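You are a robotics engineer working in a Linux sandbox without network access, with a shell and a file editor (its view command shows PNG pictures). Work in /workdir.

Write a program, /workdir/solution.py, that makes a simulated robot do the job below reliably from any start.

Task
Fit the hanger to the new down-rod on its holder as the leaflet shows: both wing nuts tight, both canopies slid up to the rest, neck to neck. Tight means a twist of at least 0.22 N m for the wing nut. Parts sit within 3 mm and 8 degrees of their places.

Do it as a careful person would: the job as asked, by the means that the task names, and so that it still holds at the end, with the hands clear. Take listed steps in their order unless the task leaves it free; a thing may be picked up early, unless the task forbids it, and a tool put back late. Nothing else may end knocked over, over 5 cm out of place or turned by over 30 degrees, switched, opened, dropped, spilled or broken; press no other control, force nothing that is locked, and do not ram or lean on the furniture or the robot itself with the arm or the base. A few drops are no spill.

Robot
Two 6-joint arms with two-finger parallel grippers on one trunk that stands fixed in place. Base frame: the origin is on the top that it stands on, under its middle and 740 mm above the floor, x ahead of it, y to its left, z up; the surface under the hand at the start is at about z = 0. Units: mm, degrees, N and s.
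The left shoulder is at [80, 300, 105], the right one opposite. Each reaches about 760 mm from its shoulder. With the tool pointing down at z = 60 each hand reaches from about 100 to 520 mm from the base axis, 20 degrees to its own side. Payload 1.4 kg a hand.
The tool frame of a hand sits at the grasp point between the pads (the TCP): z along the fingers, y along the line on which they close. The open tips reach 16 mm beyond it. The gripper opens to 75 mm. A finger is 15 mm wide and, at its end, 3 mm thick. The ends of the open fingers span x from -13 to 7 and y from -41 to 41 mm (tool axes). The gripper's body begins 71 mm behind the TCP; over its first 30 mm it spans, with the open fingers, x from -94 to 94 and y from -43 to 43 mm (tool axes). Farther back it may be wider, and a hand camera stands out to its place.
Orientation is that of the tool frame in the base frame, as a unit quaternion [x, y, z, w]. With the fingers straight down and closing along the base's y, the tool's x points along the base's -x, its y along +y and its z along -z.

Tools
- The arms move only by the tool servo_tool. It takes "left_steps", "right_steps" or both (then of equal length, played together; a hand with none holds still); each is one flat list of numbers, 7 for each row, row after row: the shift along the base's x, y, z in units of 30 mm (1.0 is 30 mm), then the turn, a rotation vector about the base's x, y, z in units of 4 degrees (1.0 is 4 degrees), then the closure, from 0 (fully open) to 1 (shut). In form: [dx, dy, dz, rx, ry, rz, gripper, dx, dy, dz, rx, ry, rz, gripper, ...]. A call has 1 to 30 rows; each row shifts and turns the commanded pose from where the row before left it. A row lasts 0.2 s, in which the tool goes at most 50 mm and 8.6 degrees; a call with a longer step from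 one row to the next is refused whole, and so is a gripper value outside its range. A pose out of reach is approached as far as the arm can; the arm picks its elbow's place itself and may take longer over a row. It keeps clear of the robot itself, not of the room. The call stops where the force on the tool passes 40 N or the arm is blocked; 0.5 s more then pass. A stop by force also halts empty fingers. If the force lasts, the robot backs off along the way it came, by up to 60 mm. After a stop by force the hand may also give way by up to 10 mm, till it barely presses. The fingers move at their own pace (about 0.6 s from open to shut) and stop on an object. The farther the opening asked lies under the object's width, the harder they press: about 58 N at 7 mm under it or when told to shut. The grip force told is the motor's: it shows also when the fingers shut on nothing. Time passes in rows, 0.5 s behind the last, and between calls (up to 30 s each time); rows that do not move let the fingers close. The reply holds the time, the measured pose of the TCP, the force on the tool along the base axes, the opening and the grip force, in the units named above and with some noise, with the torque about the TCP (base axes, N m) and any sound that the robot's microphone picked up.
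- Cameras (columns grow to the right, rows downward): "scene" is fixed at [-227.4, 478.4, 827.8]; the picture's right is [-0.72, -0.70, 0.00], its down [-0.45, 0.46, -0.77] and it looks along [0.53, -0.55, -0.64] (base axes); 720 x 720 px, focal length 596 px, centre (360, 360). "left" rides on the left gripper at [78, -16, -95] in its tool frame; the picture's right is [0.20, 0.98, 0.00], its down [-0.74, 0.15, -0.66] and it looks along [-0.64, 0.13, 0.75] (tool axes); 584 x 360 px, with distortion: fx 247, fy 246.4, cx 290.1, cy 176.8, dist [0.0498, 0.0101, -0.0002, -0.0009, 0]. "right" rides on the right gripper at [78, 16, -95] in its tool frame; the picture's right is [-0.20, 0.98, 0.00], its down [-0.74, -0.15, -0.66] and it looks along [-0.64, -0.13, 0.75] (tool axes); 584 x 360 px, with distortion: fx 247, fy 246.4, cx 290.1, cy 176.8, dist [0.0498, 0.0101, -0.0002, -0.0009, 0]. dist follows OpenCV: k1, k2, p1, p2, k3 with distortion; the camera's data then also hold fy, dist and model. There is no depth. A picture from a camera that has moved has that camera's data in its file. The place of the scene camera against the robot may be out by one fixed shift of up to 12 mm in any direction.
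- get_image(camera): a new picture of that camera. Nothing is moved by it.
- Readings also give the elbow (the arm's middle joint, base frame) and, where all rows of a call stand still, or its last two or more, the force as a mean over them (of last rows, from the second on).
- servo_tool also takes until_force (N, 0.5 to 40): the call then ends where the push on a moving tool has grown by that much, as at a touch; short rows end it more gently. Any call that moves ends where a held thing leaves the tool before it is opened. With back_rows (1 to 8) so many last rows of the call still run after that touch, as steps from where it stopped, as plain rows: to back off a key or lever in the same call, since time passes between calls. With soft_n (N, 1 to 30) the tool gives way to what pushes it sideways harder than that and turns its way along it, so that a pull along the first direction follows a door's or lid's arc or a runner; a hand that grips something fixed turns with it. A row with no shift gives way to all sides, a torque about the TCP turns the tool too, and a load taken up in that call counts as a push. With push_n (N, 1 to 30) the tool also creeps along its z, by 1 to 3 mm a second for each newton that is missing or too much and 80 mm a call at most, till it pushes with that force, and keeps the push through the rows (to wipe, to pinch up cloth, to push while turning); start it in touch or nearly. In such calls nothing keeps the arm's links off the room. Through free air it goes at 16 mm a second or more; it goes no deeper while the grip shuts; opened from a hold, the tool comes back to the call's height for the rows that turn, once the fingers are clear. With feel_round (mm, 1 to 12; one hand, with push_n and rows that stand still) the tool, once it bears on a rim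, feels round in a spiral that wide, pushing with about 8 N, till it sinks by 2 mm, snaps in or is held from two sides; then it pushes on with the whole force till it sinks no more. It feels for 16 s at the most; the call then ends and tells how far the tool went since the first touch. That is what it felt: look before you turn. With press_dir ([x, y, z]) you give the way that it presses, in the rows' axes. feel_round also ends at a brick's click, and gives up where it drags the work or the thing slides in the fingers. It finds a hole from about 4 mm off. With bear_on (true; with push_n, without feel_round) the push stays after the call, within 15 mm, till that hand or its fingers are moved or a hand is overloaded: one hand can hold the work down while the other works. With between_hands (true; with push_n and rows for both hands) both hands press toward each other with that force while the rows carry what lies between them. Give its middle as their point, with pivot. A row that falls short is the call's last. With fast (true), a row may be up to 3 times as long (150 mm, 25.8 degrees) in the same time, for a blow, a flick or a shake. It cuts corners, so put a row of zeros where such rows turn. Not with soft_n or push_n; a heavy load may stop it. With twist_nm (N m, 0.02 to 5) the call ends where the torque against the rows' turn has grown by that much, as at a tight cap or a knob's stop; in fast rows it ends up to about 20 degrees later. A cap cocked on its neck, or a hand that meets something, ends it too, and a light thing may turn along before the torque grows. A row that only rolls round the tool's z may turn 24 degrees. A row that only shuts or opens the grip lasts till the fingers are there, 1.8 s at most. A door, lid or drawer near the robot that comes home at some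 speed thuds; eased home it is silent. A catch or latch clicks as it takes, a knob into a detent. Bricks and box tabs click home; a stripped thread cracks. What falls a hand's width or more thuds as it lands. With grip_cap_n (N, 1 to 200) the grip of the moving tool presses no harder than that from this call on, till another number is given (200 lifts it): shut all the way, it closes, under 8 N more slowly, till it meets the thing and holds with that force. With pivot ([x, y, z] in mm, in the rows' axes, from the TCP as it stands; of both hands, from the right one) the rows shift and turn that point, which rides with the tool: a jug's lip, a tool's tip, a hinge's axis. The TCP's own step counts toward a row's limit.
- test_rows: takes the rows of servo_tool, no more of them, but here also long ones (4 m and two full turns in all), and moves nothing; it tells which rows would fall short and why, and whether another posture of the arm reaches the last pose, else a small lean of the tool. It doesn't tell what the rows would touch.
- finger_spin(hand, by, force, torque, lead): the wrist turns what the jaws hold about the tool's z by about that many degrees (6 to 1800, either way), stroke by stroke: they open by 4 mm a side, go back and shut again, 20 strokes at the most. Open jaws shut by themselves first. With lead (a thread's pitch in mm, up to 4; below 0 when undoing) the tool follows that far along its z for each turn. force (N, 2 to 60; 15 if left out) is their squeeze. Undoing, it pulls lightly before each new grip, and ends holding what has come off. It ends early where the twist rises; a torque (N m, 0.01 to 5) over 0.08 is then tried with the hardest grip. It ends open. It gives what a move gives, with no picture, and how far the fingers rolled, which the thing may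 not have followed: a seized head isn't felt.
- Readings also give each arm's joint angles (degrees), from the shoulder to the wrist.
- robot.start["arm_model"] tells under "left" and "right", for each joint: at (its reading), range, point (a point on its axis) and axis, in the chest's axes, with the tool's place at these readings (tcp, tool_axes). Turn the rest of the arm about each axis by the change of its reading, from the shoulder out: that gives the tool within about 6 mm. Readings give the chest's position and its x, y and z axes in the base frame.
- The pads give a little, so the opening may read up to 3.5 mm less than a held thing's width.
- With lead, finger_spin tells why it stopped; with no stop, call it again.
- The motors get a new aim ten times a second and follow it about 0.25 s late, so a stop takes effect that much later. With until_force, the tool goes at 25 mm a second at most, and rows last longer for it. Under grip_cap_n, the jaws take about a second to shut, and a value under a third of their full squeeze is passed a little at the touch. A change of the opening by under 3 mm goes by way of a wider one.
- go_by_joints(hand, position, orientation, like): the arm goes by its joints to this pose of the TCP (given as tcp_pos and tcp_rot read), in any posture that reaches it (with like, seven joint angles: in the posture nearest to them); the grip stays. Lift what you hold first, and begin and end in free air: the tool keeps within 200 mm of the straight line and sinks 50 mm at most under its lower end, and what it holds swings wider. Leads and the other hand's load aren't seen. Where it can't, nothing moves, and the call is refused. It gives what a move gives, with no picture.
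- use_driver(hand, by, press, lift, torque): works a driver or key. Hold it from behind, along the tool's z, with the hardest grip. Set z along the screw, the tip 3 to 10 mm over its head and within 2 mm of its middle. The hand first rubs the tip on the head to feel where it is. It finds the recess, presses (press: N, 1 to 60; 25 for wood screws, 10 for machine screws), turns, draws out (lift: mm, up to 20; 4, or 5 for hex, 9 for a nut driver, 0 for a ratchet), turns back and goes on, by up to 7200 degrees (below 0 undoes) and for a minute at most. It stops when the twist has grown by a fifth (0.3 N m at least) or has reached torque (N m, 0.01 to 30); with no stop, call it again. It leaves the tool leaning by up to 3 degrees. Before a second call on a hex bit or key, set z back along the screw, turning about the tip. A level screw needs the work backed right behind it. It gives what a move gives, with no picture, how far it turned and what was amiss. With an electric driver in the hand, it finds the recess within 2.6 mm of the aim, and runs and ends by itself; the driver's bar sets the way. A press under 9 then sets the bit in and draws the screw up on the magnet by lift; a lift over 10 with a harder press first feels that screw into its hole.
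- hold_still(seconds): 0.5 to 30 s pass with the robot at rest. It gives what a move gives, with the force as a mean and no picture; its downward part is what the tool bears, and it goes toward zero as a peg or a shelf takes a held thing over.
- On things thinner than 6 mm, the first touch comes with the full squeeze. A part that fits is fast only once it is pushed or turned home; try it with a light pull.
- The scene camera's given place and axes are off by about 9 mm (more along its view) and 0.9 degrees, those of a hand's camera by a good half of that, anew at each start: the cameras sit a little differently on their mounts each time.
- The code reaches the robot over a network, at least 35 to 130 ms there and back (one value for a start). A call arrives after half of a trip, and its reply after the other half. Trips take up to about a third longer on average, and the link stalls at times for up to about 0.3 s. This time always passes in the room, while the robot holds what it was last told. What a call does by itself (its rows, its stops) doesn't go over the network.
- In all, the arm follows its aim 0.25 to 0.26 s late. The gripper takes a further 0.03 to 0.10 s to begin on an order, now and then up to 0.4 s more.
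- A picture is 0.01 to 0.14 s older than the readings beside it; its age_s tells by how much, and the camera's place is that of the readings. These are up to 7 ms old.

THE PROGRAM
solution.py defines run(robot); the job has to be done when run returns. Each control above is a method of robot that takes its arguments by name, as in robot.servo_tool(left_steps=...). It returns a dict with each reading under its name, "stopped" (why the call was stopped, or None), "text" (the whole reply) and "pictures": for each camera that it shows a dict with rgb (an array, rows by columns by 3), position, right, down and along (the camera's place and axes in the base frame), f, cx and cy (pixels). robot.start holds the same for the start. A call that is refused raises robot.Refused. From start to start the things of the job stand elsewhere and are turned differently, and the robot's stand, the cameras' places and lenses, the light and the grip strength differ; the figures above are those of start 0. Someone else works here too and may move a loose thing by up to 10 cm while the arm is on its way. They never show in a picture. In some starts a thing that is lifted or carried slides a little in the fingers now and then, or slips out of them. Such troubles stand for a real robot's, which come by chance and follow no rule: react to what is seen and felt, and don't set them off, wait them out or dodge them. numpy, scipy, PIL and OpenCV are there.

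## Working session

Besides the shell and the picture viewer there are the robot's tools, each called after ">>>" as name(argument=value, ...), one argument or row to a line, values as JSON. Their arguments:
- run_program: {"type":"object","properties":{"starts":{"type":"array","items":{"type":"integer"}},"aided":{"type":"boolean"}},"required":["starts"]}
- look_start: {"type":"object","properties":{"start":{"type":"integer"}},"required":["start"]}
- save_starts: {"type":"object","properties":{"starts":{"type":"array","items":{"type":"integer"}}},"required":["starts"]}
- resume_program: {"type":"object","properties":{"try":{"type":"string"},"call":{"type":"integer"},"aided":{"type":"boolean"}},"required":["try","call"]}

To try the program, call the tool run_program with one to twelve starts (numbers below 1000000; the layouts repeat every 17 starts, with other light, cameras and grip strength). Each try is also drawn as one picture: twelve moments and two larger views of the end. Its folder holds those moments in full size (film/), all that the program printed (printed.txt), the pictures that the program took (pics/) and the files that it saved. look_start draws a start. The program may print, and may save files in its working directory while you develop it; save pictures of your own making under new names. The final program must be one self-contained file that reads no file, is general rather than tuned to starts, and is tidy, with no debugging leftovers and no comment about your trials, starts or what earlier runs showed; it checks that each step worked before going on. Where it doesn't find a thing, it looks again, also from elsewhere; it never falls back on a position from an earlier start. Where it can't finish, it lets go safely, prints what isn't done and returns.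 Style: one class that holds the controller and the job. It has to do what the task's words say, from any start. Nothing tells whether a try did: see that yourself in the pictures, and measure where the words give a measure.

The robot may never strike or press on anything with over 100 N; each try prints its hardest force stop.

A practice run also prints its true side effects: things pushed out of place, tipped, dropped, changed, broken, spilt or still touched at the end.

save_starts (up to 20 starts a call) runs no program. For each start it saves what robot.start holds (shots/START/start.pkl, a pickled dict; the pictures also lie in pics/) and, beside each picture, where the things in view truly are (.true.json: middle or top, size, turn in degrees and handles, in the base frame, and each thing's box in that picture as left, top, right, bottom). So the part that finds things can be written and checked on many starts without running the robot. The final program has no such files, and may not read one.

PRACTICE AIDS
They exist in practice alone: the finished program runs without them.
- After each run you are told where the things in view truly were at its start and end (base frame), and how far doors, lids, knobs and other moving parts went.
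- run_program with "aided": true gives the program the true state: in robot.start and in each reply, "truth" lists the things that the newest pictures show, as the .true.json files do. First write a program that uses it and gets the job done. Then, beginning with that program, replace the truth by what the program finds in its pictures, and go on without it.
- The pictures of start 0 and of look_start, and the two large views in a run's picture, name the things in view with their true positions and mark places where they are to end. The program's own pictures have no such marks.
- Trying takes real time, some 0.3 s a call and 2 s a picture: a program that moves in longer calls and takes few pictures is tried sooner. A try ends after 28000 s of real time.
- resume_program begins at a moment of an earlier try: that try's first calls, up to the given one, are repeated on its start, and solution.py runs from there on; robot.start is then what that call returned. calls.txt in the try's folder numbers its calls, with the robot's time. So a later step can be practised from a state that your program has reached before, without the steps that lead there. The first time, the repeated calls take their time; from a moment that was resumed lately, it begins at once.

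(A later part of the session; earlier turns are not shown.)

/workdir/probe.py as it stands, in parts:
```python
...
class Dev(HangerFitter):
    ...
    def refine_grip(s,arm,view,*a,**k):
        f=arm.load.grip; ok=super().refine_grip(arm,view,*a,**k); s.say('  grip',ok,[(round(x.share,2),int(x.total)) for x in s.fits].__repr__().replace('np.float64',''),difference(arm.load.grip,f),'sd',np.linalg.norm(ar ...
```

```bash
cd /workdir && cat setm.py lg.py && cat an/common.py an/plantest.py an/t7.py && cat src/a_geometry.py
```

```text
"""Replace defs in src/*.py by those on stdin (same name); new ones go after the one before; '#del name', '#after name'."""
import sys,re,glob,ast
def spans(path):
    s=open(path).read(); out={}
    for n in ast.parse(s).body:
        for m in ([n] if isinstance(n,ast.FunctionDef) else n.body if isinstance(n,ast.ClassDef) else []):
            if isinstance(m,ast.FunctionDef): out[(m.name,m is not n)]=(min([m.lineno]+[d.lineno for d in m.decorator_list])-1,m.end_lineno)
    return s.split('\n'),out
def find(name,meth):
    for p in sorted(glob.glob('/workdir/src/*.py')):
        L,S=spans(p)
        for k in ([(name,meth)] if meth is not None else [(name,True),(name,False)]):
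            if k in S: return p,L,S[k],k[1]
text=sys.stdin.read(); blocks=[]; 
for line in text.split('\n'):
    start=re.match(r'(    )?(def |@)|#del |#after ',line)
    if start and not (blocks and blocks[-1][-1].strip().startswith('@')) and not (start.group(1) and blocks and blocks[-1][0].startswith('def ') and not line.startswith('    def __') and 'self' not in line and '@' not in line): blocks.append([line])
    elif blocks: blocks[-1].append(line)
prev=None
for b in blocks:
    while not b[-1].strip(): b.pop()
    if b[0].startswith('#after'): prev=(b[0].split()[1],None); continue
    if b[0].startswith('#del'):
        for name in b[0].split()[1:]:
            p,L,(i,j),m=find(name,None); open(p,'w').write('\n'.join(L[:i]+L[j+(1 if m else 2):]))
        continue
    name=re.search(r'def (\w+)','\n'.join(b)).group(1); meth=b[0].startswith(' '); f=find(name,meth)
    if f: p,L,(i,j),_=f; L[i:j]=b
    else: p,L,(i,j),_=find(*prev); L[j:j]=['']*(1 if meth else 2)+b; print('new',name)
    open(p,'w').write('\n'.join(L)); prev=(name,meth)
# usage: lg.py run a b [regex]  (default: no look/refine/grip lines)
import sys,re
run,a,b=sys.argv[1],int(sys.argv[2]),int(sys.argv[3]); pat=sys.argv[4] if len(sys.argv)>4 else None; out=[]
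for l in open(f'/workdir/runs/{run}/log.txt'):
    m=re.match(r'#(\d+) t\d+ c\d+ +(.*)',l)
    if m and a<=int(m[1])<=b and (re.search(pat,m[2]) if pat else not re.match('look|refine|grip|CHECK',m[2])):
        out.append(m[1]+' '+re.sub(r' +',' ',m[2].split(' sd ')[0]).replace('depth','d').replace('push','p').replace('True','T').replace('False','F').replace('((','(').replace('),',',').replace('[ ','['))
print(' | '.join(out))
import sys; sys.path.insert(0,'/workdir'); sys.path.insert(0,'/workdir/tmp')
import build; build.write()
from lib import *
from mont import mont
import pickle,glob,time,json,re
np.set_printoptions(linewidth=200,suppress=True,precision=2)
LS=[-150,150,-250,150,150,50,0,-450,50,150,-400,-100,-100,150,50,-250,50]
NOM=pickle.load(open('/workdir/an/fing.pk','rb'))[2]
def load(run,pat='s*.pkl'):
    V=[]
    for f in sorted(glob.glob(f'/workdir/runs/{run}/{pat}')):
        p=pickle.load(open(f,'rb'))
        if p['cam']=='scene': continue
        h=p['cam']; s=p['state']
        v=Record(hand=h,rgb=p['rgb'],lens=lens_of(p),given=camera_of(p),camera=camera_of(p),hidden=None,fields={},name=f.split('/')[-1][:-4],run=run,width=s[h+'_gripper_width'],tool=pose(s[h+'_tcp_pos'],Rotation.from_quat(s[h+'_tcp_rot']).as_matrix()),tag=p.get('tag'),truth=p.get('truth'),aim=p.get('aim'))
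        v.q=joints_for(ROOTS[h],v.given@inverse(NOM[h])); V.append(v)
    return V
def draw(view,lines,scale=2,crop=None,col=(0,255,255),gamma=1):
    im=view.rgb[...,::-1]; x0,y0,x1,y1=crop or (0,0,*view.lens.size)
    im=cv2.resize(cv2.getRectSubPix(np.ascontiguousarray(im),(int(x1-x0),int(y1-y0)),(x0+(int(x1-x0)-1)/2,y0+(int(y1-y0)-1)/2)),None,fx=scale,fy=scale,interpolation=cv2.INTER_CUBIC)
    if gamma!=1: im=(255*(im/255.)**gamma).astype(np.uint8)
    for k,l in enumerate(lines):
        if l is None: continue
        px=l.pixels if hasattr(l,'pixels') else l
        for p in (px-[x0,y0]+0.5)*scale-0.5: cv2.circle(im,(int(np.clip(p[0],-1e4,1e4)*16),int(np.clip(p[1],-1e4,1e4)*16)),12,[col,(255,0,255),(0,0,255),(255,255,0)][k%4],-1,cv2.LINE_AA,4)
    return im
def calibrated(name='cal2.pk'):
    V,XS,D,PL=pickle.load(open('/workdir/an/'+name,'rb'))
    return V,XS,D,PL
def rgb_of(v):
    if v.rgb is None:
        v.rgb=pickle.load(open(f'/workdir/runs/{v.run}/{v.name}.pkl','rb'))['rgb']; c=v.camera; v.camera=v.mount; v.hidden=gripper_mask(v,np.eye(4),v.width); v.camera=c; v.fields={}
    return v
def seeing(V,p,border=15):
    p=np.array(p,float); out=[]
    for v in V:
        d=(p-v.camera[:3,3])@v.camera[:3,2]
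        if d>20 and in_frame(v.lens,project(v,p),border): out.append((d,v))
    for d,v in sorted(out,key=lambda t:t[0]):
        px=project(v,p).astype(int)
        if not rgb_of(v).hidden[max(0,px[1]-border):px[1]+border,max(0,px[0]-border):px[0]+border].any(): yield v
def zoom(v,p,r,lines=(),size=195,gamma=.7):
    px=project(v,np.array(p,float)); s=max(4,int(r*v.lens.focal[0]/((p-v.camera[:3,3])@v.camera[:3,2]))); return draw(v,lines,size/(2*s),(px[0]-s,px[1]-s,px[0]+s,px[1]+s),gamma=gamma)
from itertools import islice
def truth_list(k):
    T={}
    for f in glob.glob(f'/workdir/shots/{k%17}/pics/*.true.json'):
        for t in json.load(open(f))['things']: T[(t['name'],tuple(t['centre']))]=t
    return [t for t in T.values() if 'size' in t and 'plug' not in t['name'] and 'leaflet' not in t['name']]
def run_truth(V,run):
    T={}
    for v in V:
        if v.run==run:
            for t in v.truth or []:
                if 'size' in t and 'plug' not in t['name'] and 'leaflet' not in t['name']: T[(t['name'],tuple(t['centre']))]=t
    return list(T.values())
def to_bench(k,c): return np.array(c,float)-[460-50*(k%17==10),LS[k%17]+164,0]
def grid(ims,cols):
    ims=list(ims); h=max(i.shape[0] for i in ims); w=max(i.shape[1] for i in ims); ims=[cv2.copyMakeBorder(i,0,h-i.shape[0],0,w-i.shape[1],0) for i in ims]; ims+=[ims[0]*0]*(-len(ims)%cols)
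    return np.vstack([np.hstack(ims[i:i+cols]) for i in range(0,len(ims),cols)])
from common import *
import os; os.chdir('/workdir/tmp')
import probe,fake
from probe import *
def found_things(k):
    from sv import truth_run,RUNS
    T=truth_run(RUNS[k]); out=[]
    for t in unsave(f'/workdir/tmp/found{k}.pk'):
        q=min((q for q in T if q.kind is t.kind),key=lambda q:np.linalg.norm(q.at-t.frame[:3,3]))
        f=t.frame.copy()
        if np.linalg.norm(q.at-f[:3,3])>3: f[:3,3]=q.at
        out.append(thing_of(t.kind,f,spread_of(2,2,.7,.5,.5,2)))
    return out
def fitter(k):
    s=HangerFitter(fake.Fake(k)); s.errors[:2]=-origin(k)[:2]; s.things=found_things(k); s.searching=False
    s.say=lambda *a:None
    for a in s.arms.values(): a.mount=a.given_mount; a.joints=a.parked
    return s
if __name__=='__main__':
  for k in map(int,sys.argv[1:]):
    s=fitter(k); out=[]; t0=time.time()
    for n,st in enumerate(STEPS):
        kind,targets=st.kind,st.targets
        c=[t for t in s.things if t.kind is kind and not s.is_fitted(t)]
        if not c: out.append(kind.name+' ?'); continue
        for m in range(4):
            t1=time.time(); p=s.choose(c,targets); dt=f'({time.time()-t1:.0f}s)'*(time.time()-t1>8)
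            if p is None: out.append(kind.name.upper()+' NONE'+dt); s.fitted[n]=c[0]; c[0].frame=targets[0].frames[0]; break
            stg=not p.target.entry
            tag=f'{kind.name[-4:]} {p.arm.name[0]}{p.cost:.1f}'+('>' if stg else '')+('' if stg or p.target is targets[0] else '*')+dt
            if p.awkward:
                T=p.thing.frame@p.hold; tag+=f'[AWK w{p.width} tilt{angle_between(T[:3,2],-Z):.0f} lean{np.degrees(np.arcsin(T[2,1])):.0f} lead{p.lead[0]:.1f} left{angle_between(p.goal[:3,2],Z):.0f}]'
            if stg or p.cost>4 or dt: out.append(tag)
            if stg: p.thing.moves+=1; p.thing.frame=nearest_rest(kind,p.goal)
            else: s.fitted[n]=p.thing; p.thing.frame=p.goal if kind is not CANOPY else targets[0].frames[0]; break
    print(k,'|'.join(out),round(time.time()-t0,1),flush=True)
from plantest import *
# which solid blocks
import lib
for k,near in ((0,(119,316)),(12,(166,189)),(15,(173,108)),(1,(105,93)),(3,(139,110)),(5,(51,318)),(6,(26,-106)),(7,(43,304)),(9,(35,299)),(9,(115,109)),(10,(149,124)),(11,(18,44)),(15,(62,299)),(9,(119,-501)),(10,(-19,-537))):
    s=fitter(k); t=min(s.things,key=lambda t:np.linalg.norm(t.frame[:2,3]-near))
    tools,w=grasps_of(t.kind,t.frame); best=(-99,)
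    for a in s.arms.values():
        j,c=s.reach_costs(a,tools); sol=s.obstacles(a,[t],True)
        for i in np.flatnonzero(np.isfinite(c)):
            balls=gripper_balls(a.name,w[i]+t.kind.slack); gs=[]
            for st,_ in visits(tools[i:i+1],25*Z):
                jj,cc=s.reach_costs(a,st); gs.append(clearance(s.root(a),jj,balls,sol,4)[0] if np.isfinite(cc[0]) else -50)
            if min(gs)>best[0]:
                st=visits(tools[i:i+1],25*Z)[int(np.argmin(gs))][0]; P=apply(st[0],balls[:,:3]); d=distances(sol,P)-balls[:,3]; m=np.unravel_index(d.argmin(),d.shape)
                best=(min(gs),a.name,np.array(gs),'tilt',round(np.degrees(np.arccos(-tools[i,2,2]))),'solid',m[0],sol[m[0],:3],sol[m[0],12:15],'ball',balls[m[1]],round(d.min(),1),'table',(P[:,2]-balls[:,3]).min().round(1))
    print(k,t.kind.name,t.frame[:3,3],(t.frame[:2,3]+origin(k)[:2]),*best)
import os

os.environ.setdefault("OPENBLAS_NUM_THREADS", "1")

from itertools import islice
from types import SimpleNamespace as Record

import cv2
import numpy as np
from scipy.spatial import cKDTree
from scipy.spatial.transform import Rotation

cv2.setNumThreads(1)

# --------------------------------------------------------------------------
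# Poses: 4 x 4 matrices, in millimetres and degrees
# --------------------------------------------------------------------------

X, Y, Z = np.eye(3)


def unit(v):
    v = np.asarray(v, float)
    return v / (np.linalg.norm(v, axis=-1, keepdims=True) + 1e-12)


def turn(axis, degrees=1.0):
    """Rotation matrix for the rotation vector axis * degrees."""
    return cv2.Rodrigues(np.radians(np.asarray(axis, float) * degrees))[0]


def turn_of(matrix):
    """Rotation vector in degrees."""
    return np.degrees(Rotation.from_matrix(matrix[..., :3, :3]).as_rotvec())


def turn_onto(a, b):
    """The least rotation that takes direction a to direction b."""
    axis = np.cross(a, b)
    sine = np.linalg.norm(axis)
    if sine < 1e-9:
        return np.eye(3) if np.dot(a, b) > 0 else turn(unit(np.cross(a, [0.3, 0.5, 0.8])), 180)
    return turn(axis / sine, np.degrees(np.arctan2(sine, np.dot(a, b))))


def angle_between(a, b):
    return np.degrees(np.arccos(np.clip(unit(a) @ unit(b), -1, 1)))


def wrap(angle, period=360.0):
    return (angle + period / 2) % period - period / 2


def heading(v):
    return np.degrees(np.arctan2(v[1], v[0]))


def pose(position=(0, 0, 0), rotation=None):
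    result = np.eye(4)
    result[:3, 3] = position
    if rotation is not None:
        result[:3, :3] = rotation
    return result


def inverse(frame):
    return pose(-frame[:3, 3] @ frame[:3, :3], frame[:3, :3].T)


def apply(frame, points):
    return np.asarray(points, float) @ frame[:3, :3].T + frame[:3, 3]


def shifted(frame, shift):
    return pose(frame[:3, 3] + shift, frame[:3, :3])


def turned(frame, rotation, about=None):
    about = frame[:3, 3] if about is None else about
    return pose(about + rotation @ (frame[:3, 3] - about), rotation @ frame[:3, :3])


def nudged(frame, step):
    """Shift by step[:3] and turn about the frame's origin by step[3:], both in the outer axes."""
    return pose(frame[:3, 3] + step[:3], turn(step[3:]) @ frame[:3, :3])


def difference(target, frame):
    """The step with which nudged takes frame to target."""
    return np.r_[target[:3, 3] - frame[:3, 3], turn_of(target[:3, :3] @ frame[:3, :3].T)]


# --------------------------------------------------------------------------
# The arms: base, shoulder, elbow, wrist pitch, wrist yaw and roll
# --------------------------------------------------------------------------

HANDS = ("left", "right")
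ROOTS = {"left": pose((60, 300, 105)), "right": pose((60, -300, 105))}
JOINT_AXES = np.array([Z, Y, Y, Y, X, Z])
JOINT_SPINS = np.cross(np.eye(3), JOINT_AXES[:, None])
JOINT_STEPS = np.array([[0, 0, 0], [20, 0, 0], [0, 0, 264], [-60, 0, 245], [0, 0, 73.6], [0, 0, 0]], float)
WRIST_TO_TOOL = np.array([44.0, 0.0, 166.7])
JOINT_LOW = np.array([-148.0, -88.0, 30.0, -88.0, -88.0, -118.0])
JOINT_HIGH = np.array([148.0, 118.0, 175.0, 88.0, 88.0, 118.0])
LINK_MASSES = ((1, 1.4, (0, 0, 130)), (2, 1.0, (-55, 0, 125)), (3, 0.45, (-20, 0, 60)),
               (4, 0.4, (0, 0, 35)), (5, 0.7, (10, 0, 80)))
DOWN = np.diag([-1.0, 1.0, -1.0])


def link_frames(root, joints):
    """For postures (..., 6): the frames (..., 7, 4, 4) of the six links and, last, of the tool."""
    angles = np.radians(joints)[..., None, None]
    links = np.tile(np.eye(4), np.shape(joints) + (1, 1))
    links[..., :3, :3] += np.sin(angles) * JOINT_SPINS + (1 - np.cos(angles)) * (JOINT_SPINS @ JOINT_SPINS)
    links[..., :3, 3] = JOINT_STEPS
    frames = [root]
    for joint in range(6):
        frames.append(frames[-1] @ links[..., joint, :, :])
    return np.stack(frames[1:] + [frames[-1] @ pose(WRIST_TO_TOOL)], -3)


def tool_at(root, joints):
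    return link_frames(root, joints)[..., -1, :, :]


def joints_for(root, tool):
    """Joint angles for tool poses (..., 4, 4); out of reach, the elbow's angle falls below its range."""
    tool = inverse(root) @ tool
    axes = tool[..., :3, :3]
    wrist = tool[..., :3, 3] - axes @ WRIST_TO_TOOL
    base = np.arctan2(wrist[..., 1], wrist[..., 0])
    cos, sin = np.cos(base)[..., None], np.sin(base)[..., None]
    ahead = cos * axes[..., 0, :] + sin * axes[..., 1, :]
    aside = cos * axes[..., 1, :] - sin * axes[..., 0, :]
    pitch = np.arctan2(ahead[..., 2], axes[..., 2, 2]) % (2 * np.pi)
    yaw = -np.arcsin(np.clip(aside[..., 2], -1, 1))
    roll = np.arctan2(aside[..., 0], aside[..., 1])
    link = JOINT_STEPS[4, 2]
    reach = np.hypot(wrist[..., 0], wrist[..., 1]) - JOINT_STEPS[1, 0] - link * np.sin(pitch)
    height = wrist[..., 2] - link * np.cos(pitch)
    upper, fore = JOINT_STEPS[2, 2], np.linalg.norm(JOINT_STEPS[3])
    cosine = (reach ** 2 + height ** 2 - upper ** 2 - fore ** 2) / (2 * upper * fore)
    bend = np.arccos(np.clip(cosine, -1, 1))
    shoulder = np.arctan2(reach, height) - np.arctan2(fore * np.sin(bend), upper + fore * np.cos(bend))
    elbow = bend + np.arctan2(-JOINT_STEPS[3, 0], JOINT_STEPS[3, 2])
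    return np.degrees(np.stack([base, shoulder, elbow, pitch - shoulder - elbow, yaw, roll], -1))


def joint_margin(joints):
    return np.minimum(joints - JOINT_LOW, JOINT_HIGH - joints).min(-1)


def gravity_torques(joints, masses=LINK_MASSES):
    frames = link_frames(np.eye(4), joints)
    axes = np.einsum("...ijk,ik->...ij", frames[..., :6, :3, :3], JOINT_AXES)
    torques = np.zeros(np.shape(joints))
    for link, mass, middle in masses:
        levers = (frames[..., link, :3, :] @ np.r_[middle, 1])[..., None, :] - frames[..., :6, :3, 3]
        torques[..., :link + 1] += mass * 9.81e-3 * np.cross(levers, axes)[..., :link + 1, 2]
    return torques


# --------------------------------------------------------------------------
# Meshes of convex quadrilaterals
# --------------------------------------------------------------------------

MAT, WOOD, STEEL, BRASS, RUBBER, BROWN, HAND, OTHER = range(8)


def loft(rings, material):
    """The surface through closed rings that run anticlockwise, from the bottom outwards and up."""
    rings = np.asarray(rings, float)
    ahead = np.roll(rings, -1, 1)
    quads = np.stack([rings[:-1], ahead[:-1], ahead[1:], rings[1:]], 2)
    normals = unit(np.cross(quads[..., 2, :] - quads[..., 0, :], quads[..., 3, :] - quads[..., 1, :]))
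    ends = np.concatenate([np.stack([rings[1:-1], ahead[1:-1]], 2), np.stack([rings[:-1], rings[1:]], 2)])
    sides = np.concatenate([np.stack([normals[:-1], normals[1:]], 2),
                            np.stack([np.roll(normals, 1, 1), normals], 2)])
    ends, sides = ends.reshape(-1, 2, 3), sides.reshape(-1, 2, 3)
    bent = (sides[:, 0] * sides[:, 1]).sum(1) < 0.9999
    quads, normals = quads.reshape(-1, 4, 3), normals.reshape(-1, 3)
    return Record(quads=quads, normals=normals, materials=np.full(len(quads), material),
                  edges=ends[bent], sides=sides[bent])


def joined(*meshes):
    return Record(**{name: np.concatenate([vars(mesh)[name] for mesh in meshes]) for name in vars(meshes[0])})


def placed(mesh, frame):
    axes = frame[:3, :3].T
    return Record(quads=apply(frame, mesh.quads), normals=mesh.normals @ axes, materials=mesh.materials,
                  edges=apply(frame, mesh.edges), sides=mesh.sides @ axes)


def ring(outline, z):
    return np.c_[outline, np.full(len(outline), z)]


def circle(radius, count, start=0.0):
    angles = np.radians(start + np.arange(count) * 360.0 / count)
    return radius * np.c_[np.cos(angles), np.sin(angles)]


def lathe(profile, material, count=24, start=0.0):
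    """The body of revolution about z of a profile of (radius, z) pairs."""
    return loft([ring(circle(radius, count, start), z) for radius, z in profile], material)


def tube(outer, inner, low, high, material, count=24):
    profile = [(inner, low), (outer, low), (outer, high), (inner, high), (inner, low), (outer, low)]
    return lathe(profile, material, count)


def prism(bottom, top, material):
    """The convex body between two quadrilaterals."""
    bottom, top = np.asarray(bottom, float), np.asarray(top, float)
    mesh = loft([bottom * 0 + bottom.mean(0), bottom, top, top * 0 + top.mean(0)], material)
    keep = [0, 4, 5, 6, 7, 8]
    mesh.quads, mesh.normals, mesh.materials = mesh.quads[keep], mesh.normals[keep], mesh.materials[keep]
    mesh.quads[0], mesh.quads[-1] = bottom[::-1], top
    return mesh


def box(x0, x1, y0, y1, z0, z1, material=WOOD):
    outline = np.array([[x0, y0], [x1, y0], [x1, y1], [x0, y1]])
    return prism(ring(outline, z0), ring(outline, z1), material)
```

```bash
cd /workdir && cat > an/sag.py <<'E'
import json,glob,numpy as np,collections
np.set_printoptions(linewidth=200,suppress=True,precision=2)
import sys
R=[]
for f in sorted(glob.glob(f'/workdir/runs/{sys.argv[1]}_*/sag.txt')):
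    for l in open(f): R.append((f.split('/')[-2],*json.loads(l)))
by=collections.defaultdict(list)
for r in R: by[r[3]].append(r)
for k,v in by.items():
    c=np.array([r[4] for r in v]); j=np.array([r[5] for r in v]); u=np.array([r[6] for r in v]); w=np.array([r[7] for r in v])
    print(f'{k:9s} n {len(v)} cart mean',c.mean(0),'sd',c.std(0))
    print('    joint mean',j.mean(0),'sd',j.std(0),' way coef',(j*w).sum(0)/np.maximum((w*w).sum(0),1),'unit',u.mean(0))
E
python an/sag.py 021
```

```text
          n 931 cart mean [-0.14 -0.04 -0.27  0.    0.05  0.06] sd [0.97 0.97 1.21 0.24 0.25 0.38]
    joint mean [-0.    0.01  0.04 -0.   -0.01 -0.06] sd [0.17 0.29 0.47 0.4  0.27 0.42]  way coef [ 0.02  0.02  0.03  0.04 -0.07  0.01] unit [ 0.    3.31  2.66  0.26 -0.    0.  ]
bolt      n 111 cart mean [ 0.02 -0.17  0.31  0.03 -0.03 -0.34] sd [1.47 1.29 1.06 0.41 0.39 1.97]
    joint mean [ 0.    0.07 -0.18  0.14  0.04  0.35] sd [0.14 0.2  0.31 0.29 0.17 2.08]  way coef [ 0.02  0.    0.05  0.06 -0.11 -0.81] unit [ 0.    3.55  2.74  0.31 -0.35  0.01]
strap     n 397 cart mean [ 0.1  -0.08  0.22 -0.03 -0.04 -0.02] sd [0.74 0.73 1.2  0.2  0.19 0.12]
    joint mean [-0.   -0.   -0.04  0.    0.03  0.01] sd [0.09 0.23 0.38 0.31 0.19 0.13]  way coef [ 0.01  0.04  0.02  0.05 -0.1  -0.03] unit [ 0.    3.77  2.51  0.06 -0.82  0.01]
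bush      n 22 cart mean [ 0.01  0.05  0.16 -0.02  0.03 -0.01] sd [0.96 0.8  0.74 0.18 0.24 0.1 ]
    joint mean [-0.    0.06 -0.13  0.14  0.02  0.01] sd [0.1  0.23 0.33 0.3  0.2  0.13]  way coef [ 0.02 -0.04  0.05  0.1  -0.18 -0.04] unit [ 0.    3.71  2.54  0.13 -0.39  0.  ]
canopy    n 260 cart mean [ 0.4  -0.1   1.    0.01 -0.16  0.02] sd [1.07 0.92 1.65 0.27 0.27 0.17]
    joint mean [-0.02 -0.06 -0.04 -0.05 -0.06 -0.03] sd [0.14 0.26 0.32 0.35 0.21 0.2 ]  way coef [ 0.01 -0.04  0.02 -0.04 -0.09 -0.02] unit [ 0.    3.69  2.58  0.25  1.04 -0.08]
rod       n 48 cart mean [ 0.28  0.13  1.36  0.05 -0.18 -0.01] sd [0.89 0.78 1.37 0.2  0.25 0.15]
    joint mean [-0.02 -0.16 -0.07  0.04 -0.08 -0.01] sd [0.1  0.2  0.39 0.33 0.18 0.15]  way coef [ 0.01 -0.06 -0.08 -0.07 -0.16 -0.01] unit [ 0.    4.13  2.97  0.52 -0.12  0.04]
reel      n 32 cart mean [-0.03 -0.27  0.14  0.02  0.03  0.02] sd [1.   0.88 1.42 0.19 0.19 0.12]
    joint mean [-0.05  0.05 -0.1   0.07 -0.02 -0.06] sd [0.12 0.25 0.51 0.38 0.2  0.15]  way coef [-0.02 -0.02  0.21  0.14 -0.11 -0.11] unit [ 0.    3.61  2.51  0.09 -0.2   0.01]
washer    n 66 cart mean [ 0.05 -0.06  0.08 -0.04  0.07 -0.01] sd [0.78 0.71 1.06 0.2  0.24 0.13]
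    joint mean [-0.01  0.04 -0.11  0.12  0.02  0.01] sd [0.1  0.18 0.28 0.37 0.22 0.21]  way coef [ 0.01  0.03  0.04 -0.04 -0.17 -0.06] unit [ 0.    3.85  2.89  0.53 -0.27 -0.04]
wing nut  n 74 cart mean [ 0.06 -0.02  0.21 -0.01 -0.02  0.05] sd [0.59 0.76 1.18 0.2  0.18 0.16]
    joint mean [ 0.   -0.01 -0.01  0.01 -0.   -0.05] sd [0.1  0.21 0.38 0.35 0.16 0.17]  way coef [ 0.01  0.   -0.01  0.   -0.08  0.04] unit [0.   3.85 2.76 0.31 0.32 0.01]
```

```bash
cd /workdir && cat >> an/sag.py <<'E'
print()
# untrimmed miss: add back the trims
U=collections.defaultdict(list)
for run in sorted({r[0] for r in R}):
    stops=[(int(m[1]),m[2]) for m in __import__('re').finditer(r"#(\d+) servo_tool \{'(\w+)_steps[^\n]*\n[^#]*?stopped",open(f'/workdir/runs/{run}/texts.txt').read())]
    for hand in ('left','right'):
        tot=np.zeros(6); rate=.3; last=0; base=[]
        for r in [r for r in R if r[0]==run and r[2]==hand]:
            if any(last<n<=r[1] and h==hand for n,h in stops): tot=np.zeros(6); rate=.6; base=[]
            last=r[1]; miss=np.array(r[4]); raw=miss+tot
            if not r[3]: base.append(raw)
            elif len(base)>4: U[r[3]].append((raw-np.mean(base[-12:],0),r[6],run))
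            tot+=rate*np.clip(miss,-4,4); rate=max(rate/(1+rate),.12)
mass={'bolt':.02,'strap':.05,'bush':.01,'rod':.125,'reel':.02,'washer':.005,'wing nut':.015,'canopy':.1}
K=np.array([80,80,80,10,10,10.])
for k,v in U.items():
    c=np.array([x[0] for x in v]); u=np.array([x[1] for x in v]); sag=(u**2/K).sum(1)/9.81*1000
    print(k,len(v),c.mean(0),c.std(0),'sag/kg %.0f'%sag.mean(),'mass -> %.3f'%(mass[k]-(c[:,2]*sag).sum()/(sag*sag).sum()),[(run[-3:],round(np.mean([x[0][2] for x in v if x[2]==run]),1)) for run in sorted({x[2] for x in v})])
E
python an/sag.py 021 | tail -9 | sed 's/np.float64//g'; python lg.py 021_start351 0 2000 'TROUBLE|PLAN|CHECK' | cut -c1-3000
```

```text
bolt 111 [ 0.09 -0.67  0.91  0.03 -0.13 -0.57] [1.45 1.4  1.14 0.4  0.41 2.01] sag/kg 36 mass -> -0.001 [('340', (0.9)), ('341', (0.5)), ('344', (-0.3)), ('348', (0.8)), ('351', (-0.3)), ('353', (1.3))]
bush 22 [ 0.08  0.16  0.6  -0.02 -0.02 -0.05] [1.07 0.81 0.87 0.19 0.24 0.13] sag/kg 41 mass -> -0.004 [('340', (0.3)), ('341', (0.4)), ('344', (0.1)), ('348', (0.1)), ('351', (1.0)), ('353', (1.5))]
reel 32 [ 0.29 -0.39  1.19  0.02 -0.1  -0.  ] [1.05 1.07 1.41 0.19 0.19 0.12] sag/kg 36 mass -> -0.013 [('340', (0.4)), ('341', (0.9)), ('344', (-0.1)), ('348', (-0.1)), ('351', (2.5)), ('353', (1.5))]
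washer 66 [ 0.22 -0.25  0.61 -0.09  0.05  0.02] [0.85 0.75 1.07 0.22 0.24 0.18] sag/kg 45 mass -> -0.006 [('340', (0.2)), ('341', (0.5)), ('344', (1.2)), ('348', (0.9)), ('351', (1.2))]
wing nut 38 [ 0.18 -0.48  0.7  -0.13 -0.01 -0.05] [0.84 0.7  1.12 0.19 0.18 0.14] sag/kg 33 mass -> -0.007 [('340', (0.9)), ('341', (0.6)), ('344', (1.2)), ('348', (0.4)), ('351', (0.9))]
strap 397 [ 0.59 -0.59  1.3  -0.19 -0.16 -0.09] [0.9  1.02 1.35 0.25 0.2  0.13] sag/kg 36 mass -> 0.013 [('340', (1.7)), ('341', (0.6)), ('344', (1.1)), ('348', (0.9)), ('351', (2.6)), ('353', (1.4))]
canopy 260 [ 1.68 -0.42  3.36  0.12 -0.68  0.07] [1.41 1.26 1.72 0.42 0.25 0.21] sag/kg 50 mass -> 0.032 [('340', (4.3)), ('341', (5.4)), ('344', (5.1)), ('348', (1.0)), ('351', (2.4)), ('353', (1.1))]
rod 48 [ 0.6   0.34  2.63  0.06 -0.34 -0.05] [1.13 0.85 1.39 0.2  0.24 0.16] sag/kg 41 mass -> 0.066 [('340', (2.6)), ('341', (0.5)), ('344', (1.6)), ('348', (2.5)), ('351', (3.9)), ('353', (3.9))]
109 CHECKPOINT the outer bolt | 109 PLAN bolt left 1.06 5.5 F 7.8 [0. 0. 1.] [0. 0. 55.5] 0 | 131 CHECKPOINT the inner bolt | 131 PLAN bolt left 4.3 5.5 F 7.8 [0. 0. 1.] [0. -64. 55.5] 0 | 157 CHECKPOINT the lower strap | 157 PLAN strap left 3.36 36.5 F 26.0 [0. 0. 1.] [0. -32. 41.5] 0 | 184 CHECKPOINT the bush | 184 PLAN bush left 0.97 33.5 F 13.0 [0. 0. 1.] [0. 0. 52.3] 0 | 212 CHECKPOINT the rod | 212 PLAN canopy right 0.42 0.0 F 3.0 [0. 0. 1.] [-180. -620. 25.5] 0 | 230 CHECKPOINT the rod | 230 PLAN rod right 1.42 33.5 F 19.0 [0. 0. 1.] [0. -199.2 52.5] 0 | 272 CHECKPOINT the reel | 272 PLAN reel left 0.67 33.5 F 40.0 [0. 0. 1.] [0. 0. 52.] 0 | 305 CHECKPOINT the upper strap | 305 PLAN strap left 2.94 14.5 F 26.0 [0. 0. 1.] [0. -32. 63.5] 0 | 386 TROUBLE Trouble the strap does not go onto its place | 386 CHECKPOINT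 the upper strap | 395 PLAN strap left 2.92 14.5 F 26.0 [0. 0. 1.] [0. -32. 63.5] 0 | 477 CHECKPOINT the outer washer | 477 PLAN washer left 0.76 11.2 F 24.0 [0. 0. 1.] [0. 0. 66.3] 0 | 500 CHECKPOINT the inner washer | 500 PLAN washer left 0.94 11.2 F 24.0 [0. 0. 1.] [0. -64. 66.3] 0 | 524 CHECKPOINT the inner wing nut | 524 PLAN wing nut left 3.55 9.2 F 38.6 [0. 0. 1.] [0. -64. 76.] 120 | 699 CHECKPOINT the outer wing nut | 699 PLAN wing nut left 6.47 0.0 F 15.0 [0. 0. 1.] [-240. -40. 8.7] 0 | 714 CHECKPOINT the outer wing nut | 714 PLAN wing nut left 3.29 9.2 F 38.6 [0. 0. 1.] [0. 0. 76.] 120 | 889 CHECKPOINT the first canopy | 889 PLAN canopy right 1.28 96.5 F 27.0 [0. 0. 1.] [0. -246.6 52.5] 0 | 981 TROUBLE Trouble the canopy does not go onto its place | 981 CHECKPOINT the first canopy | 990 PLAN canopy right 1.15 96.5 F 27.0 [0. 0. 1.] [0. -246.6 52.5] 0 | 1068 CHECKPOINT the first canopy | 1068 CHECKPOINT the second canopy | 1068 PLAN canopy right 2.66 76.8 F 3.0 [0. 0. 1.] [0. -298.6 52.5] 0 | 1166 TROUBLE Trouble the canopy does not go onto its place | 1166 CHECKPOINT the second canopy | 1175 PLAN canopy right 0.12 76.8 F 3.0 [0. 0. 1.] [0. -298.6 52.5] 0 | 1256 TROUBLE Trouble the canopy does not go onto its place | 1256 CHECKPOINT the second canopy | 1265 PLAN canopy right 0.13 76.8 F 3.0 [0. 0. 1.] [0. -298.6 52.5] 0 | 1352 TROUBLE Trouble the canopy does not go onto its place | 1352 CHECKPOINT the second canopy | 1361 TROUBLE Missing canopy | 1361 CHECKPOINT the second canopy | 1371 PLAN canopy right 1.91 76.8 F 27.0 [0. 0. 1.] [0. -298.6 52.5] 0 | 1440 TROUBLE Trouble the canopy jams
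```

```bash
cd /workdir && python lg.py 021_start351 889 981 | cut -c1-1800; echo; python lg.py 021_start351 990 1166 | cut -c1-2500; echo;  python lg.py 021_start351 1068 1110 'grip|refine' | cut -c1-3000
```

```text
889 PLAN canopy right 1.28 96.5 F 27.0 [0. 0. 1.] [0. -246.6 52.5] 0 | 904 p 2.5 d 0.32 off 2.7 | 909 p 2.5 d 1.22 off 0.96 | 910 p 5.5 d 1.79 off 0.91 | 915 p 2.5 d 0.42 off 1.49 | 920 p 2.5 d 1.0 off 1.46 | 921 p 5.5 d 2.14 off 2.53 | 926 p 2.5 d 2.02 off 1.48 | 927 p 5.5 d 2.77 off 1.23 | 932 p 2.5 d 0.96 off 0.81 | 933 p 5.5 d 2.96 off 0.04 | 938 p 2.5 d 0.94 off 1.19 | 939 p 5.5 d 2.24 off 0.45 | 944 p 2.5 d 0.42 off 1.96 | 949 p 2.5 d 0.82 off 2.05 | 950 p 5.5 d 1.99 off 2.24 | 955 p 2.5 d 1.54 off 0.25 | 956 p 5.5 d 2.29 off 1.6 | 961 p 2.5 d 0.89 off 1.88 | 962 p 5.5 d 2.11 off 0.88 | 967 p 2.5 d 0.16 off 2.19 | 972 p 2.5 d 1.89 off 0.69 | 973 p 5.5 d 3.69 off 1.18 | 974 try 12 d 2.92 off 1.23 | 979 p 2.5 d 0.52 off 1.52 | 981 TROUBLE Trouble the canopy does not go onto its place

990 PLAN canopy right 1.15 96.5 F 27.0 [0. 0. 1.] [0. -246.6 52.5] 0 | 1004 p 2.5 d 0.49 off 1.4 | 1009 p 2.5 d 2.08 off 0.92 | 1010 p 5.5 d 2.74 off 1.05 | 1015 p 2.5 d 1.12 off 1.11 | 1016 p 5.5 d 2.02 off 1.51 | 1021 p 2.5 d 1.15 off 1.14 | 1022 p 5.5 d 2.86 off 1.37 | 1027 p 2.5 d 1.89 off 0.55 | 1028 p 5.5 d 3.27 off 1.36 | 1033 p 2.5 d 1.38 off 1.65 | 1034 p 5.5 d 3.05 off 0.84 | 1039 p 2.5 d 2.28 off 1.11 | 1040 p 5.5 d 1.98 off 1.96 | 1045 p 2.5 d 0.27 off 2.67 | 1050 p 2.5 d 2.18 off 2.03 | 1051 p 5.5 d 5.14 off 1.94 | 1052 try 8 d 4.63 off 1.5 | 1053 down 13.5 13.38 2.05 | 1054 down 21.5 21.61 2.05 | 1055 down 29.5 28.97 1.86 | 1056 down 37.5 36.74 1.76 | 1057 down 45.5 45.21 1.92 | 1058 down 53.5 53.37 1.81 | 1059 down 61.5 62.49 1.49 | 1060 down 69.5 69.85 2.17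 | 1061 down 77.5 75.82 2.21 | 1062 down 85.5 85.18 2.2 | 1063 down 93.5 93.69 1.94 | 1064 down 99.0 97.09 1.97 | 1065 home 96.5 97.02 2.24 | 1068 PLAN canopy right 2.66 76.8 F 3.0 [0. 0. 1.] [0. -298.6 52.5] 0 | 1082 p 2.5 d 1.16 off 1.08 | 1083 p 5.5 d 2.93 off 2.99 | 1088 p 2.5 d 1.61 off 0.78 | 1089 p 5.5 d 3.55 off 2.88 | 1094 p 2.5 d 1.04 off 1.08 | 1095 p 5.5 d 2.38 off 2.14 | 1100 p 2.5 d 1.32 off 0.91 | 1101 p 5.5 d 2.04 off 0.35 | 1106 p 2.5 d 0.82 off 0.16 | 1107 p 5.5 d 2.05 off 1.16 | 1112 p 2.5 d 1.08 off 0.69 | 1113 p 5.5 d 5.09 off 3.11 | 1114 try 5 d 3.73 off 4.85 | 1119 p 2.5 d 1.02 off 0.47 | 1120 p 5.5 d 3.48 off 2.53 | 1125 p 2.5 d 1.91 off 3.51 | 1126 p 5.5 d 2.89 off 3.05 | 1131 p 2.5 d 1.08 off 0.5 | 1132 p 5.5 d 3.01 off 2.38 | 1137 p 2.5 d 1.41 off 2.5 | 1138 p 5.5 d 2.41 off 2.31 | 1143 p 2.5 d 1.81 off 2.34 | 1144 p 5.5 d 4.26 off 3.24 | 1145 try 10 d 3.11 off 5.1 | 1150 p 2.5 d 2.3 off 2.59 | 1151 p 5.5 d 5.09 off 3.42 | 1152 try 11 d 3.9 off 5.35 | 1157 p 2.5 d 0.92 off 1.29 | 1158 p 5.5 d 2.17 off 0.75 | 1163 p 2.5 d 1.01 off 1.37 | 1164 p 5.5 d 1.79 off 1.61 | 1166 TROUBLE Trouble the canopy does not go onto its place

1068 refine canopy T 0.63 133 [0.43 -1.06 0.78 -2.87 0.04 0.93] [1.04 -247.67 51.89] | 1070 refine canopy T 0.72 215 [-0.28 -0.71 0.01 -0.43 0.29 -0.26] [-80.15 -518.94 26.02] | 1072 refine canopy T 0.72 280 [-0.2 -0.06 0.21 -0.03 0.08 0.13] [-80.18 -518.99 26.1 ] | 1077 grip T [(0.15, 347, (0.51, 335)] [2.25 0.04 4.44 3.4 -2.37 -4.58] | 1079 grip T [(0.59, 314, (0.43, 167)] [-1.09 -0.18 0.35 1.18 1.51 -1.18] | 1079 refine rod F 0.66 8 [0.36 0.02 0.03 -0. -0.01 0.14] [0.62 -198.77 52.22] | 1081 grip T [(0.6, 312, (0.35, 174)] [0.09 -0.15 0.03 0.08 -0.03 -0.11] | 1085 grip T [(0.59, 316)] [-0.1 0.07 0.05 -0.06 -0.07 0.06] | 1085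 refine rod T 0.89 15 [0.38 -0.09 -0.02 0. 0. 0.14] [0.98 -198.84 52.21] | 1087 grip T [(0.59, 317)] [0.26 0.02 -0.15 0.04 -0.02 -0.05] | 1091 grip T [(0.6, 320)] [-0.23 -0.05 0.16 -0.06 -0.1 0.06] | 1091 refine rod T 0.77 18 [0.01 -0.03 0. 0. 0.01 -0. ] [0.98 -198.86 52.21] | 1093 grip T [(0.59, 321)] [0.07 -0.11 0.02 -0. -0.01 -0. ] | 1097 grip T [(0.59, 323)] [0.03 0.2 -0.34 -0.14 -0.06 0.16] | 1097 refine rod T 0.79 14 [0.09 0. 0. 0. -0. 0.03] [1.06 -198.86 52.21] | 1099 grip T [(0.58, 325)] [-0.01 -0.07 0.16 0.03 -0.03 -0.05] | 1103 grip T [(0.59, 325)] [-0.12 -0.03 -0.04 -0.1 -0.07 0.11] | 1103 refine rod T 0.85 13 [0.02 -0.05 -0.01 0. 0. 0. ] [1.07 -198.9 52.2 ] | 1105 grip T [(0.6, 323)] [-0.14 -0.14 0.33 0.11 -0.03 -0.15] | 1109 grip T [(0.59, 324)] [-0.02 0.1 -0.14 -0.05 -0.11 0.04] | 1109 refine rod T 0.68 16 [0.05 -0.01 0.01 -0. -0.01 0.02] [1.12 -198.9 52.21]
```

```bash
cd /workdir && cat an/show.py an/trace.py | head -70; cd an; python show.py 021_start351 1082 1100 both r=70 s=340 c=4
```

```text
# usage: show.py run n1 n2 ... [r=half size mm] [full]   (overlay of load / nearest thing)
from common import *
from probe import unsave,origin
def view_of(run,n):
    v=unsave(f'/workdir/runs/{run}/v{int(n):04d}.pk'); v.rgb=cv2.imdecode(v.jpg,1); v.fields={}; c=v.camera; v.camera=inverse(v.tool)@c; v.hidden=gripper_mask(v,np.eye(4),v.width); v.camera=c; return v
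def tile(run,n,r=30,size=300,full=False,overlay=True,at=None):
    v=view_of(run,n); v.hidden=None; F=placed(finger_mesh(v.width),v.tool); S=joined(BENCH_MESH,F)
    near=[t for t in v.things if np.linalg.norm(t.frame[:3,3]-v.tool[:3,3])<(400 if full else 100)+t.kind.radius]
    sp=3 if full else 2; P=joined(*[placed(t.kind.mesh,t.frame) for t in near]) if near else None
    L=[outline(v,P,np.eye(4),S,spacing=sp) if P else None,outline(v,F,np.eye(4),P,spacing=sp+1),None,outline(v,BENCH_MESH,np.eye(4),joined(F,P) if P else F,spacing=sp+1)] if overlay else []
    if full: im=draw(v,L,size/584,gamma=.8)
    else: im=zoom(v,np.array(at,float) if at is not None else apply(v.tool,[0,0,18]),r,L,size=size,gamma=.8)
    cv2.putText(im,str(n),(3,14),0,.5,(0,0,255),1); return im
if __name__=='__main__':
    o=dict(a.split('=') for a in sys.argv[1:] if '=' in a); ims=[]; full='full' in sys.argv
    for a in sys.argv[1:]:
        if 'start' in a: run=a
        elif a.isdigit():
            for ov in ((0,1) if 'both' in sys.argv else (not 'plain' in sys.argv,)): ims.append(tile(run,a,float(o.get('r',30)),int(o.get('s',700 if full else 340)),full,ov,eval(o.get('at','None'))))
    cv2.imwrite('/workdir/tmp/a.png',grid(ims,int(o.get('c',2 if full else 4))))
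import sys,re,ast,numpy as np
sys.path.insert(0,'/workdir')
from lib import *
np.set_printoptions(linewidth=200,suppress=True,precision=2)
run,a,b=sys.argv[1],int(sys.argv[2]),int(sys.argv[3]); h=sys.argv[4] if len(sys.argv)>4 else 'left'
for blk in open(f'/workdir/runs/{run}/texts.txt').read().split('\n#'):
    n=int(blk.lstrip('#').split()[0])
    if a<=n<=b:
        g=lambda k:np.array(ast.literal_eval(re.search(f'{h}_{k}: (.*)',blk).group(1)))
        T=pose(g('tcp_pos'),Rotation.from_quat(g('tcp_rot')).as_matrix())
        print(n,blk.split('\n')[0].split(' ',2)[2][:44],g('tcp_pos'),joints_for(ROOTS[h],T),g('contact_force'),g('torque'),g('gripper_width'),'STOP' if 'stopped' in blk else '')Traceback (most recent call last):
  File "/workdir/an/show.py", line 19, in <module>
    for ov in ((0,1) if 'both' in sys.argv else (not 'plain' in sys.argv,)): ims.append(tile(run,a,float(o.get('r',30)),int(o.get('s',700 if full else 340)),full,ov,eval(o.get('at','None'))))
                                                                                        ~~~~^^^^^^^^^^^^^^^^^^^^^^^^^^^^^^^^^^^^^^^^^^^^^^^^^^^^^^^^^^^^^^^^^^^^^^^^^^^^^^^^^^^^^^^^^^^^^^^^^^
  File "/workdir/an/show.py", line 7, in tile
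    v=view_of(run,n); v.hidden=None; F=placed(finger_mesh(v.width),v.tool); S=joined(BENCH_MESH,F)
  File "/workdir/an/show.py", line 5, in view_of
    v=unsave(f'/workdir/runs/{run}/v{int(n):04d}.pk'); v.rgb=cv2.imdecode(v.jpg,1); v.fields={}; c=v.camera; v.camera=inverse(v.tool)@c; v.hidden=gripper_mask(v,np.eye(4),v.width); v.camera=c; return v
  File "/workdir/probe.py", line 41, in unsave
    with open(f,'rb') as h: return Unpk(h).load()
         ~~~~^^^^^^^^
FileNotFoundError: [Errno 2] No such file or directory: '/workdir/runs/021_start351/v1082.pk'
```

```bash
cd /workdir/an; python show.py 021_start351 902 908 1081 1114 both r=75 s=420 c=4; python trace.py 021_start351 900 934 right | cut -c1-210
```

```text
900 {'right_steps': 18} [ 460.  -346.6   69.4] [-10.97  14.42 102.73  44.88   4.54  83.64] [-1.6  0.7  0.2] [0.04 0.07 0.04] 26.6 
902 {'right_steps': 10} [ 462.4 -307.9   68.3] [ -4.91  13.89 103.71  44.84   5.91  89.59] [-1.  -0.2 -1.1] [ 0.04 -0.05  0.06] 26.6 
904 {'right_steps': 6} [ 463.4 -302.2   70. ] [ -3.9   13.81 103.44  45.13   6.37  90.53] [ 4.5 -1.6 -0.2] [-0.01 -0.07  0.09] 26.6 
905 {'right_steps': 7} [ 462.1 -318.9   69.6] [ -6.68  13.92 103.39  44.98   5.43  88.22] [-2.7  1.4 -1. ] [-0.05  0.02 -0.05] 26.6 
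907 {'right_steps': 5} [ 462.7 -309.4   69.9] [ -5.06  13.84 103.38  45.08   6.05  89.09] [ 1.2 -0.5 -2.2] [ 0.02 -0.06  0.06] 26.6 
909 {'right_steps': 7} [ 462.7 -301.6   68.7] [ -3.82  13.88 103.59  45.07   6.36  90.37] [ 4.1 -1.1  0.1] [ 0.01 -0.05  0.05] 26.6 
910 {'right_steps': 5} [ 462.2 -300.7   67.4] [ -3.36  13.92 103.74  45.06   7.16  90.81] [-2.3 -1.4  0.6] [ 0.06 -0.04  0.06] 26.6 
911 {'right_steps': 7} [ 461.8 -318.4   68.5] [ -6.58  14.12 103.31  45.09   5.51  87.99] [-4.2  1.4 -0.7] [-0.02  0.03 -0.04] 26.6 
913 {'right_steps': 5} [ 463.5 -308.8   68.8] [ -5.09  13.91 103.66  44.51   5.77  88.93] [ 5.9 -0.8 -0.2] [0.04 0.04 0.06] 26.6 
915 {'right_steps': 7} [ 463.6 -302.3   67.9] [ -3.75  13.91 103.78  44.57   6.76  90.21] [ 4.9 -1.6  0. ] [ 0.03 -0.06  0.07] 26.6 
916 {'right_steps': 7} [ 464.5 -318.4   67.9] [ -6.57  14.37 103.26  44.38   5.42  87.66] [-2.8 -0.1  0.5] [-0.03 -0.06 -0.05] 26.6 
918 {'right_steps': 5} [ 463.8 -308.8   69.5] [ -5.12  13.86 103.59  44.54   5.69  89.  ] [ 4.8 -0.8  0.1] [ 0.   -0.08  0.07] 26.6 
920 {'right_steps': 7} [ 463.1 -301.5   69. ] [ -3.72  13.9  103.49  45.03   6.57  90.03] [ 3.2 -1.6 -0.3] [ 0.02 -0.04  0.07] 26.6 
921 {'right_steps': 5} [ 463.  -300.1   70.5] [ -3.24  13.89 103.06  45.68   7.22  90.58] [-1.7 -2.6 -2.4] [ 0.   -0.06  0.07] 26.6 
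922 {'right_steps': 7} [ 462.8 -318.1   67.8] [ -6.28  14.3  103.21  44.89   6.08  87.71] [2.2 0.8 0.6] [-0.02  0.06 -0.04] 26.5 
924 {'right_steps': 5} [ 461.5 -308.7   66.6] [ -4.96  14.02 103.83  44.8    6.09  89.11] [ 4.5 -1.3 -0.1] [-0.07  0.04  0.07] 26.5 
926 {'right_steps': 7} [ 460.5 -300.2   68.3] [ -3.7   13.55 104.06  44.98   6.22  89.86] [ 1.8 -0.1 -2.7] [-0.02 -0.05  0.08] 26.5 
927 {'right_steps': 4} [ 460.8 -299.2   67.8] [ -3.21  13.72 103.87  45.2    7.03  90.32] [-3.9 -0.6 -0.6] [ 0.03 -0.09  0.06] 26.5 
928 {'right_steps': 7} [ 462.  -319.1   69.9] [ -6.68  13.78 103.52  44.67   5.5   87.21] [3.  0.5 1.5] [-0.02  0.08 -0.03] 26.5 
930 {'right_steps': 5} [ 462.8 -308.9   67.4] [ -5.    14.02 103.74  44.54   6.02  88.82] [-1.1 -0.2  2.3] [ 0.01 -0.04  0.04] 26.5 
932 {'right_steps': 7} [ 462.6 -301.9   67.4] [ -3.75  13.94 103.78  44.78   6.65  89.99] [ 6.2 -1.6  0.5] [ 0.05 -0.04  0.08] 26.5 
933 {'right_steps': 5} [ 462.  -299.7   67.8] [ -3.33  14.18 103.21  45.62   6.91  90.16] [-6.2 -1.2 -0.8] [-0.05 -0.05  0.05] 26.5 
934 {'right_steps': 8} [ 465.1 -318.8   66.7] [ -6.62  14.84 102.85  44.65   5.42  87.55] [1.9 0.1 0.4] [-0.02  0.06 -0.02] 26.5 Traceback (most recent call last):
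  File "/workdir/an/show.py", line 19, in <module>
    for ov in ((0,1) if 'both' in sys.argv else (not 'plain' in sys.argv,)): ims.append(tile(run,a,float(o.get('r',30)),int(o.get('s',700 if full else 340)),full,ov,eval(o.get('at','None'))))
                                                                                        ~~~~^^^^^^^^^^^^^^^^^^^^^^^^^^^^^^^^^^^^^^^^^^^^^^^^^^^^^^^^^^^^^^^^^^^^^^^^^^^^^^^^^^^^^^^^^^^^^^^^^^
  File "/workdir/an/show.py", line 7, in tile
    v=view_of(run,n); v.hidden=None; F=placed(finger_mesh(v.width),v.tool); S=joined(BENCH_MESH,F)
  File "/workdir/an/show.py", line 5, in view_of
    v=unsave(f'/workdir/runs/{run}/v{int(n):04d}.pk'); v.rgb=cv2.imdecode(v.jpg,1); v.fields={}; c=v.camera; v.camera=inverse(v.tool)@c; v.hidden=gripper_mask(v,np.eye(4),v.width); v.camera=c; return v
  File "/workdir/probe.py", line 41, in unsave
    with open(f,'rb') as h: return Unpk(h).load()
         ~~~~^^^^^^^^
FileNotFoundError: [Errno 2] No such file or directory: '/workdir/runs/021_start351/v0902.pk'
```

View /workdir/tmp/a.png

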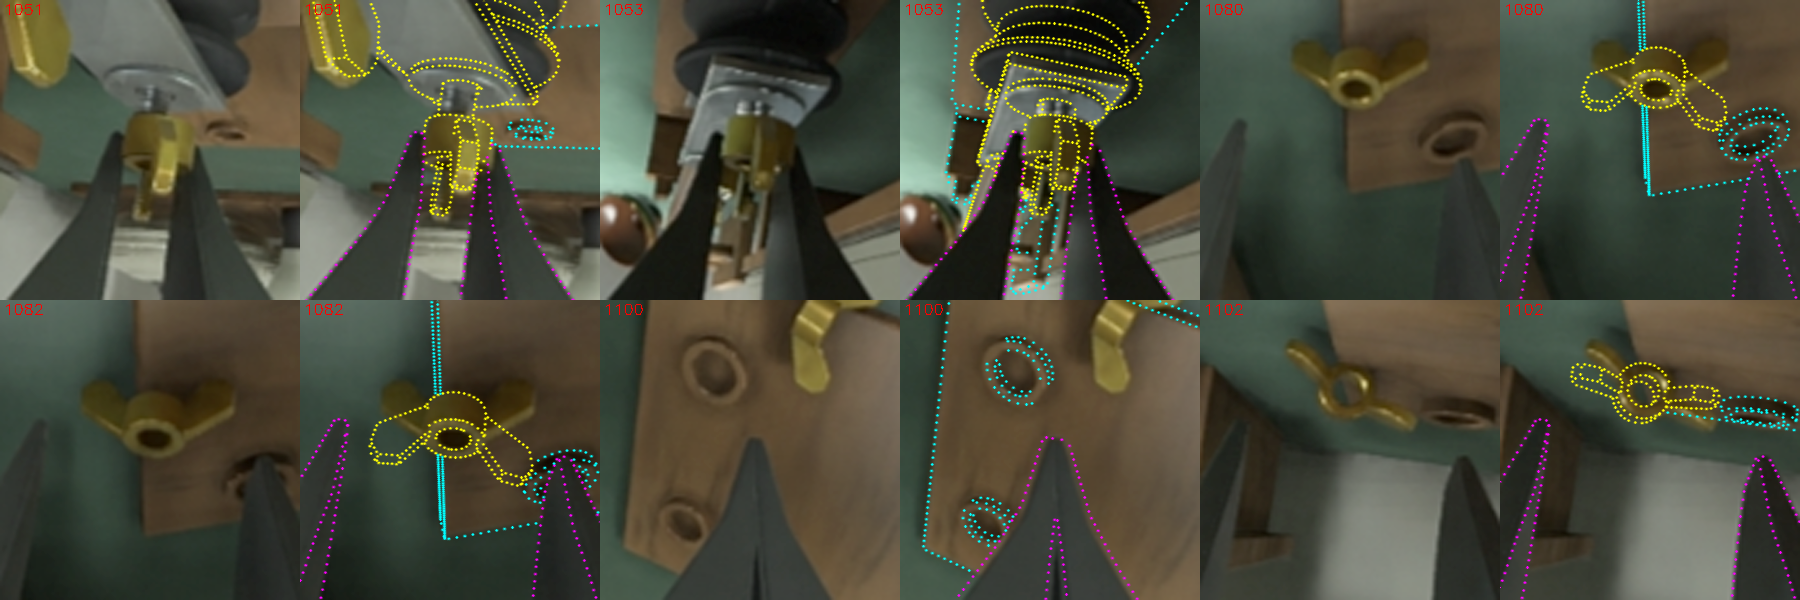

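```bash
cd /workdir/an; ls ../runs/021_start351/v09[0-1]*.pk ../runs/021_start351/v1[01][018]*.pk | sed 's/.*\/v//' | tr '\n' ' '; python show.py 021_start351 903 974 1081 1114 both r=75 s=420 c=4
```

```text
0901.pk 0903.pk 0906.pk 0908.pk 0912.pk 0914.pk 0917.pk 0919.pk 1001.pk 1003.pk 1006.pk 1008.pk 1012.pk 1014.pk 1018.pk 1081.pk 1085.pk 1087.pk 1103.pk 1105.pk 1109.pk 1111.pk 1114.pk 1116.pk 1118.pk 1184.pk 1186.pk 1188.pk 
```

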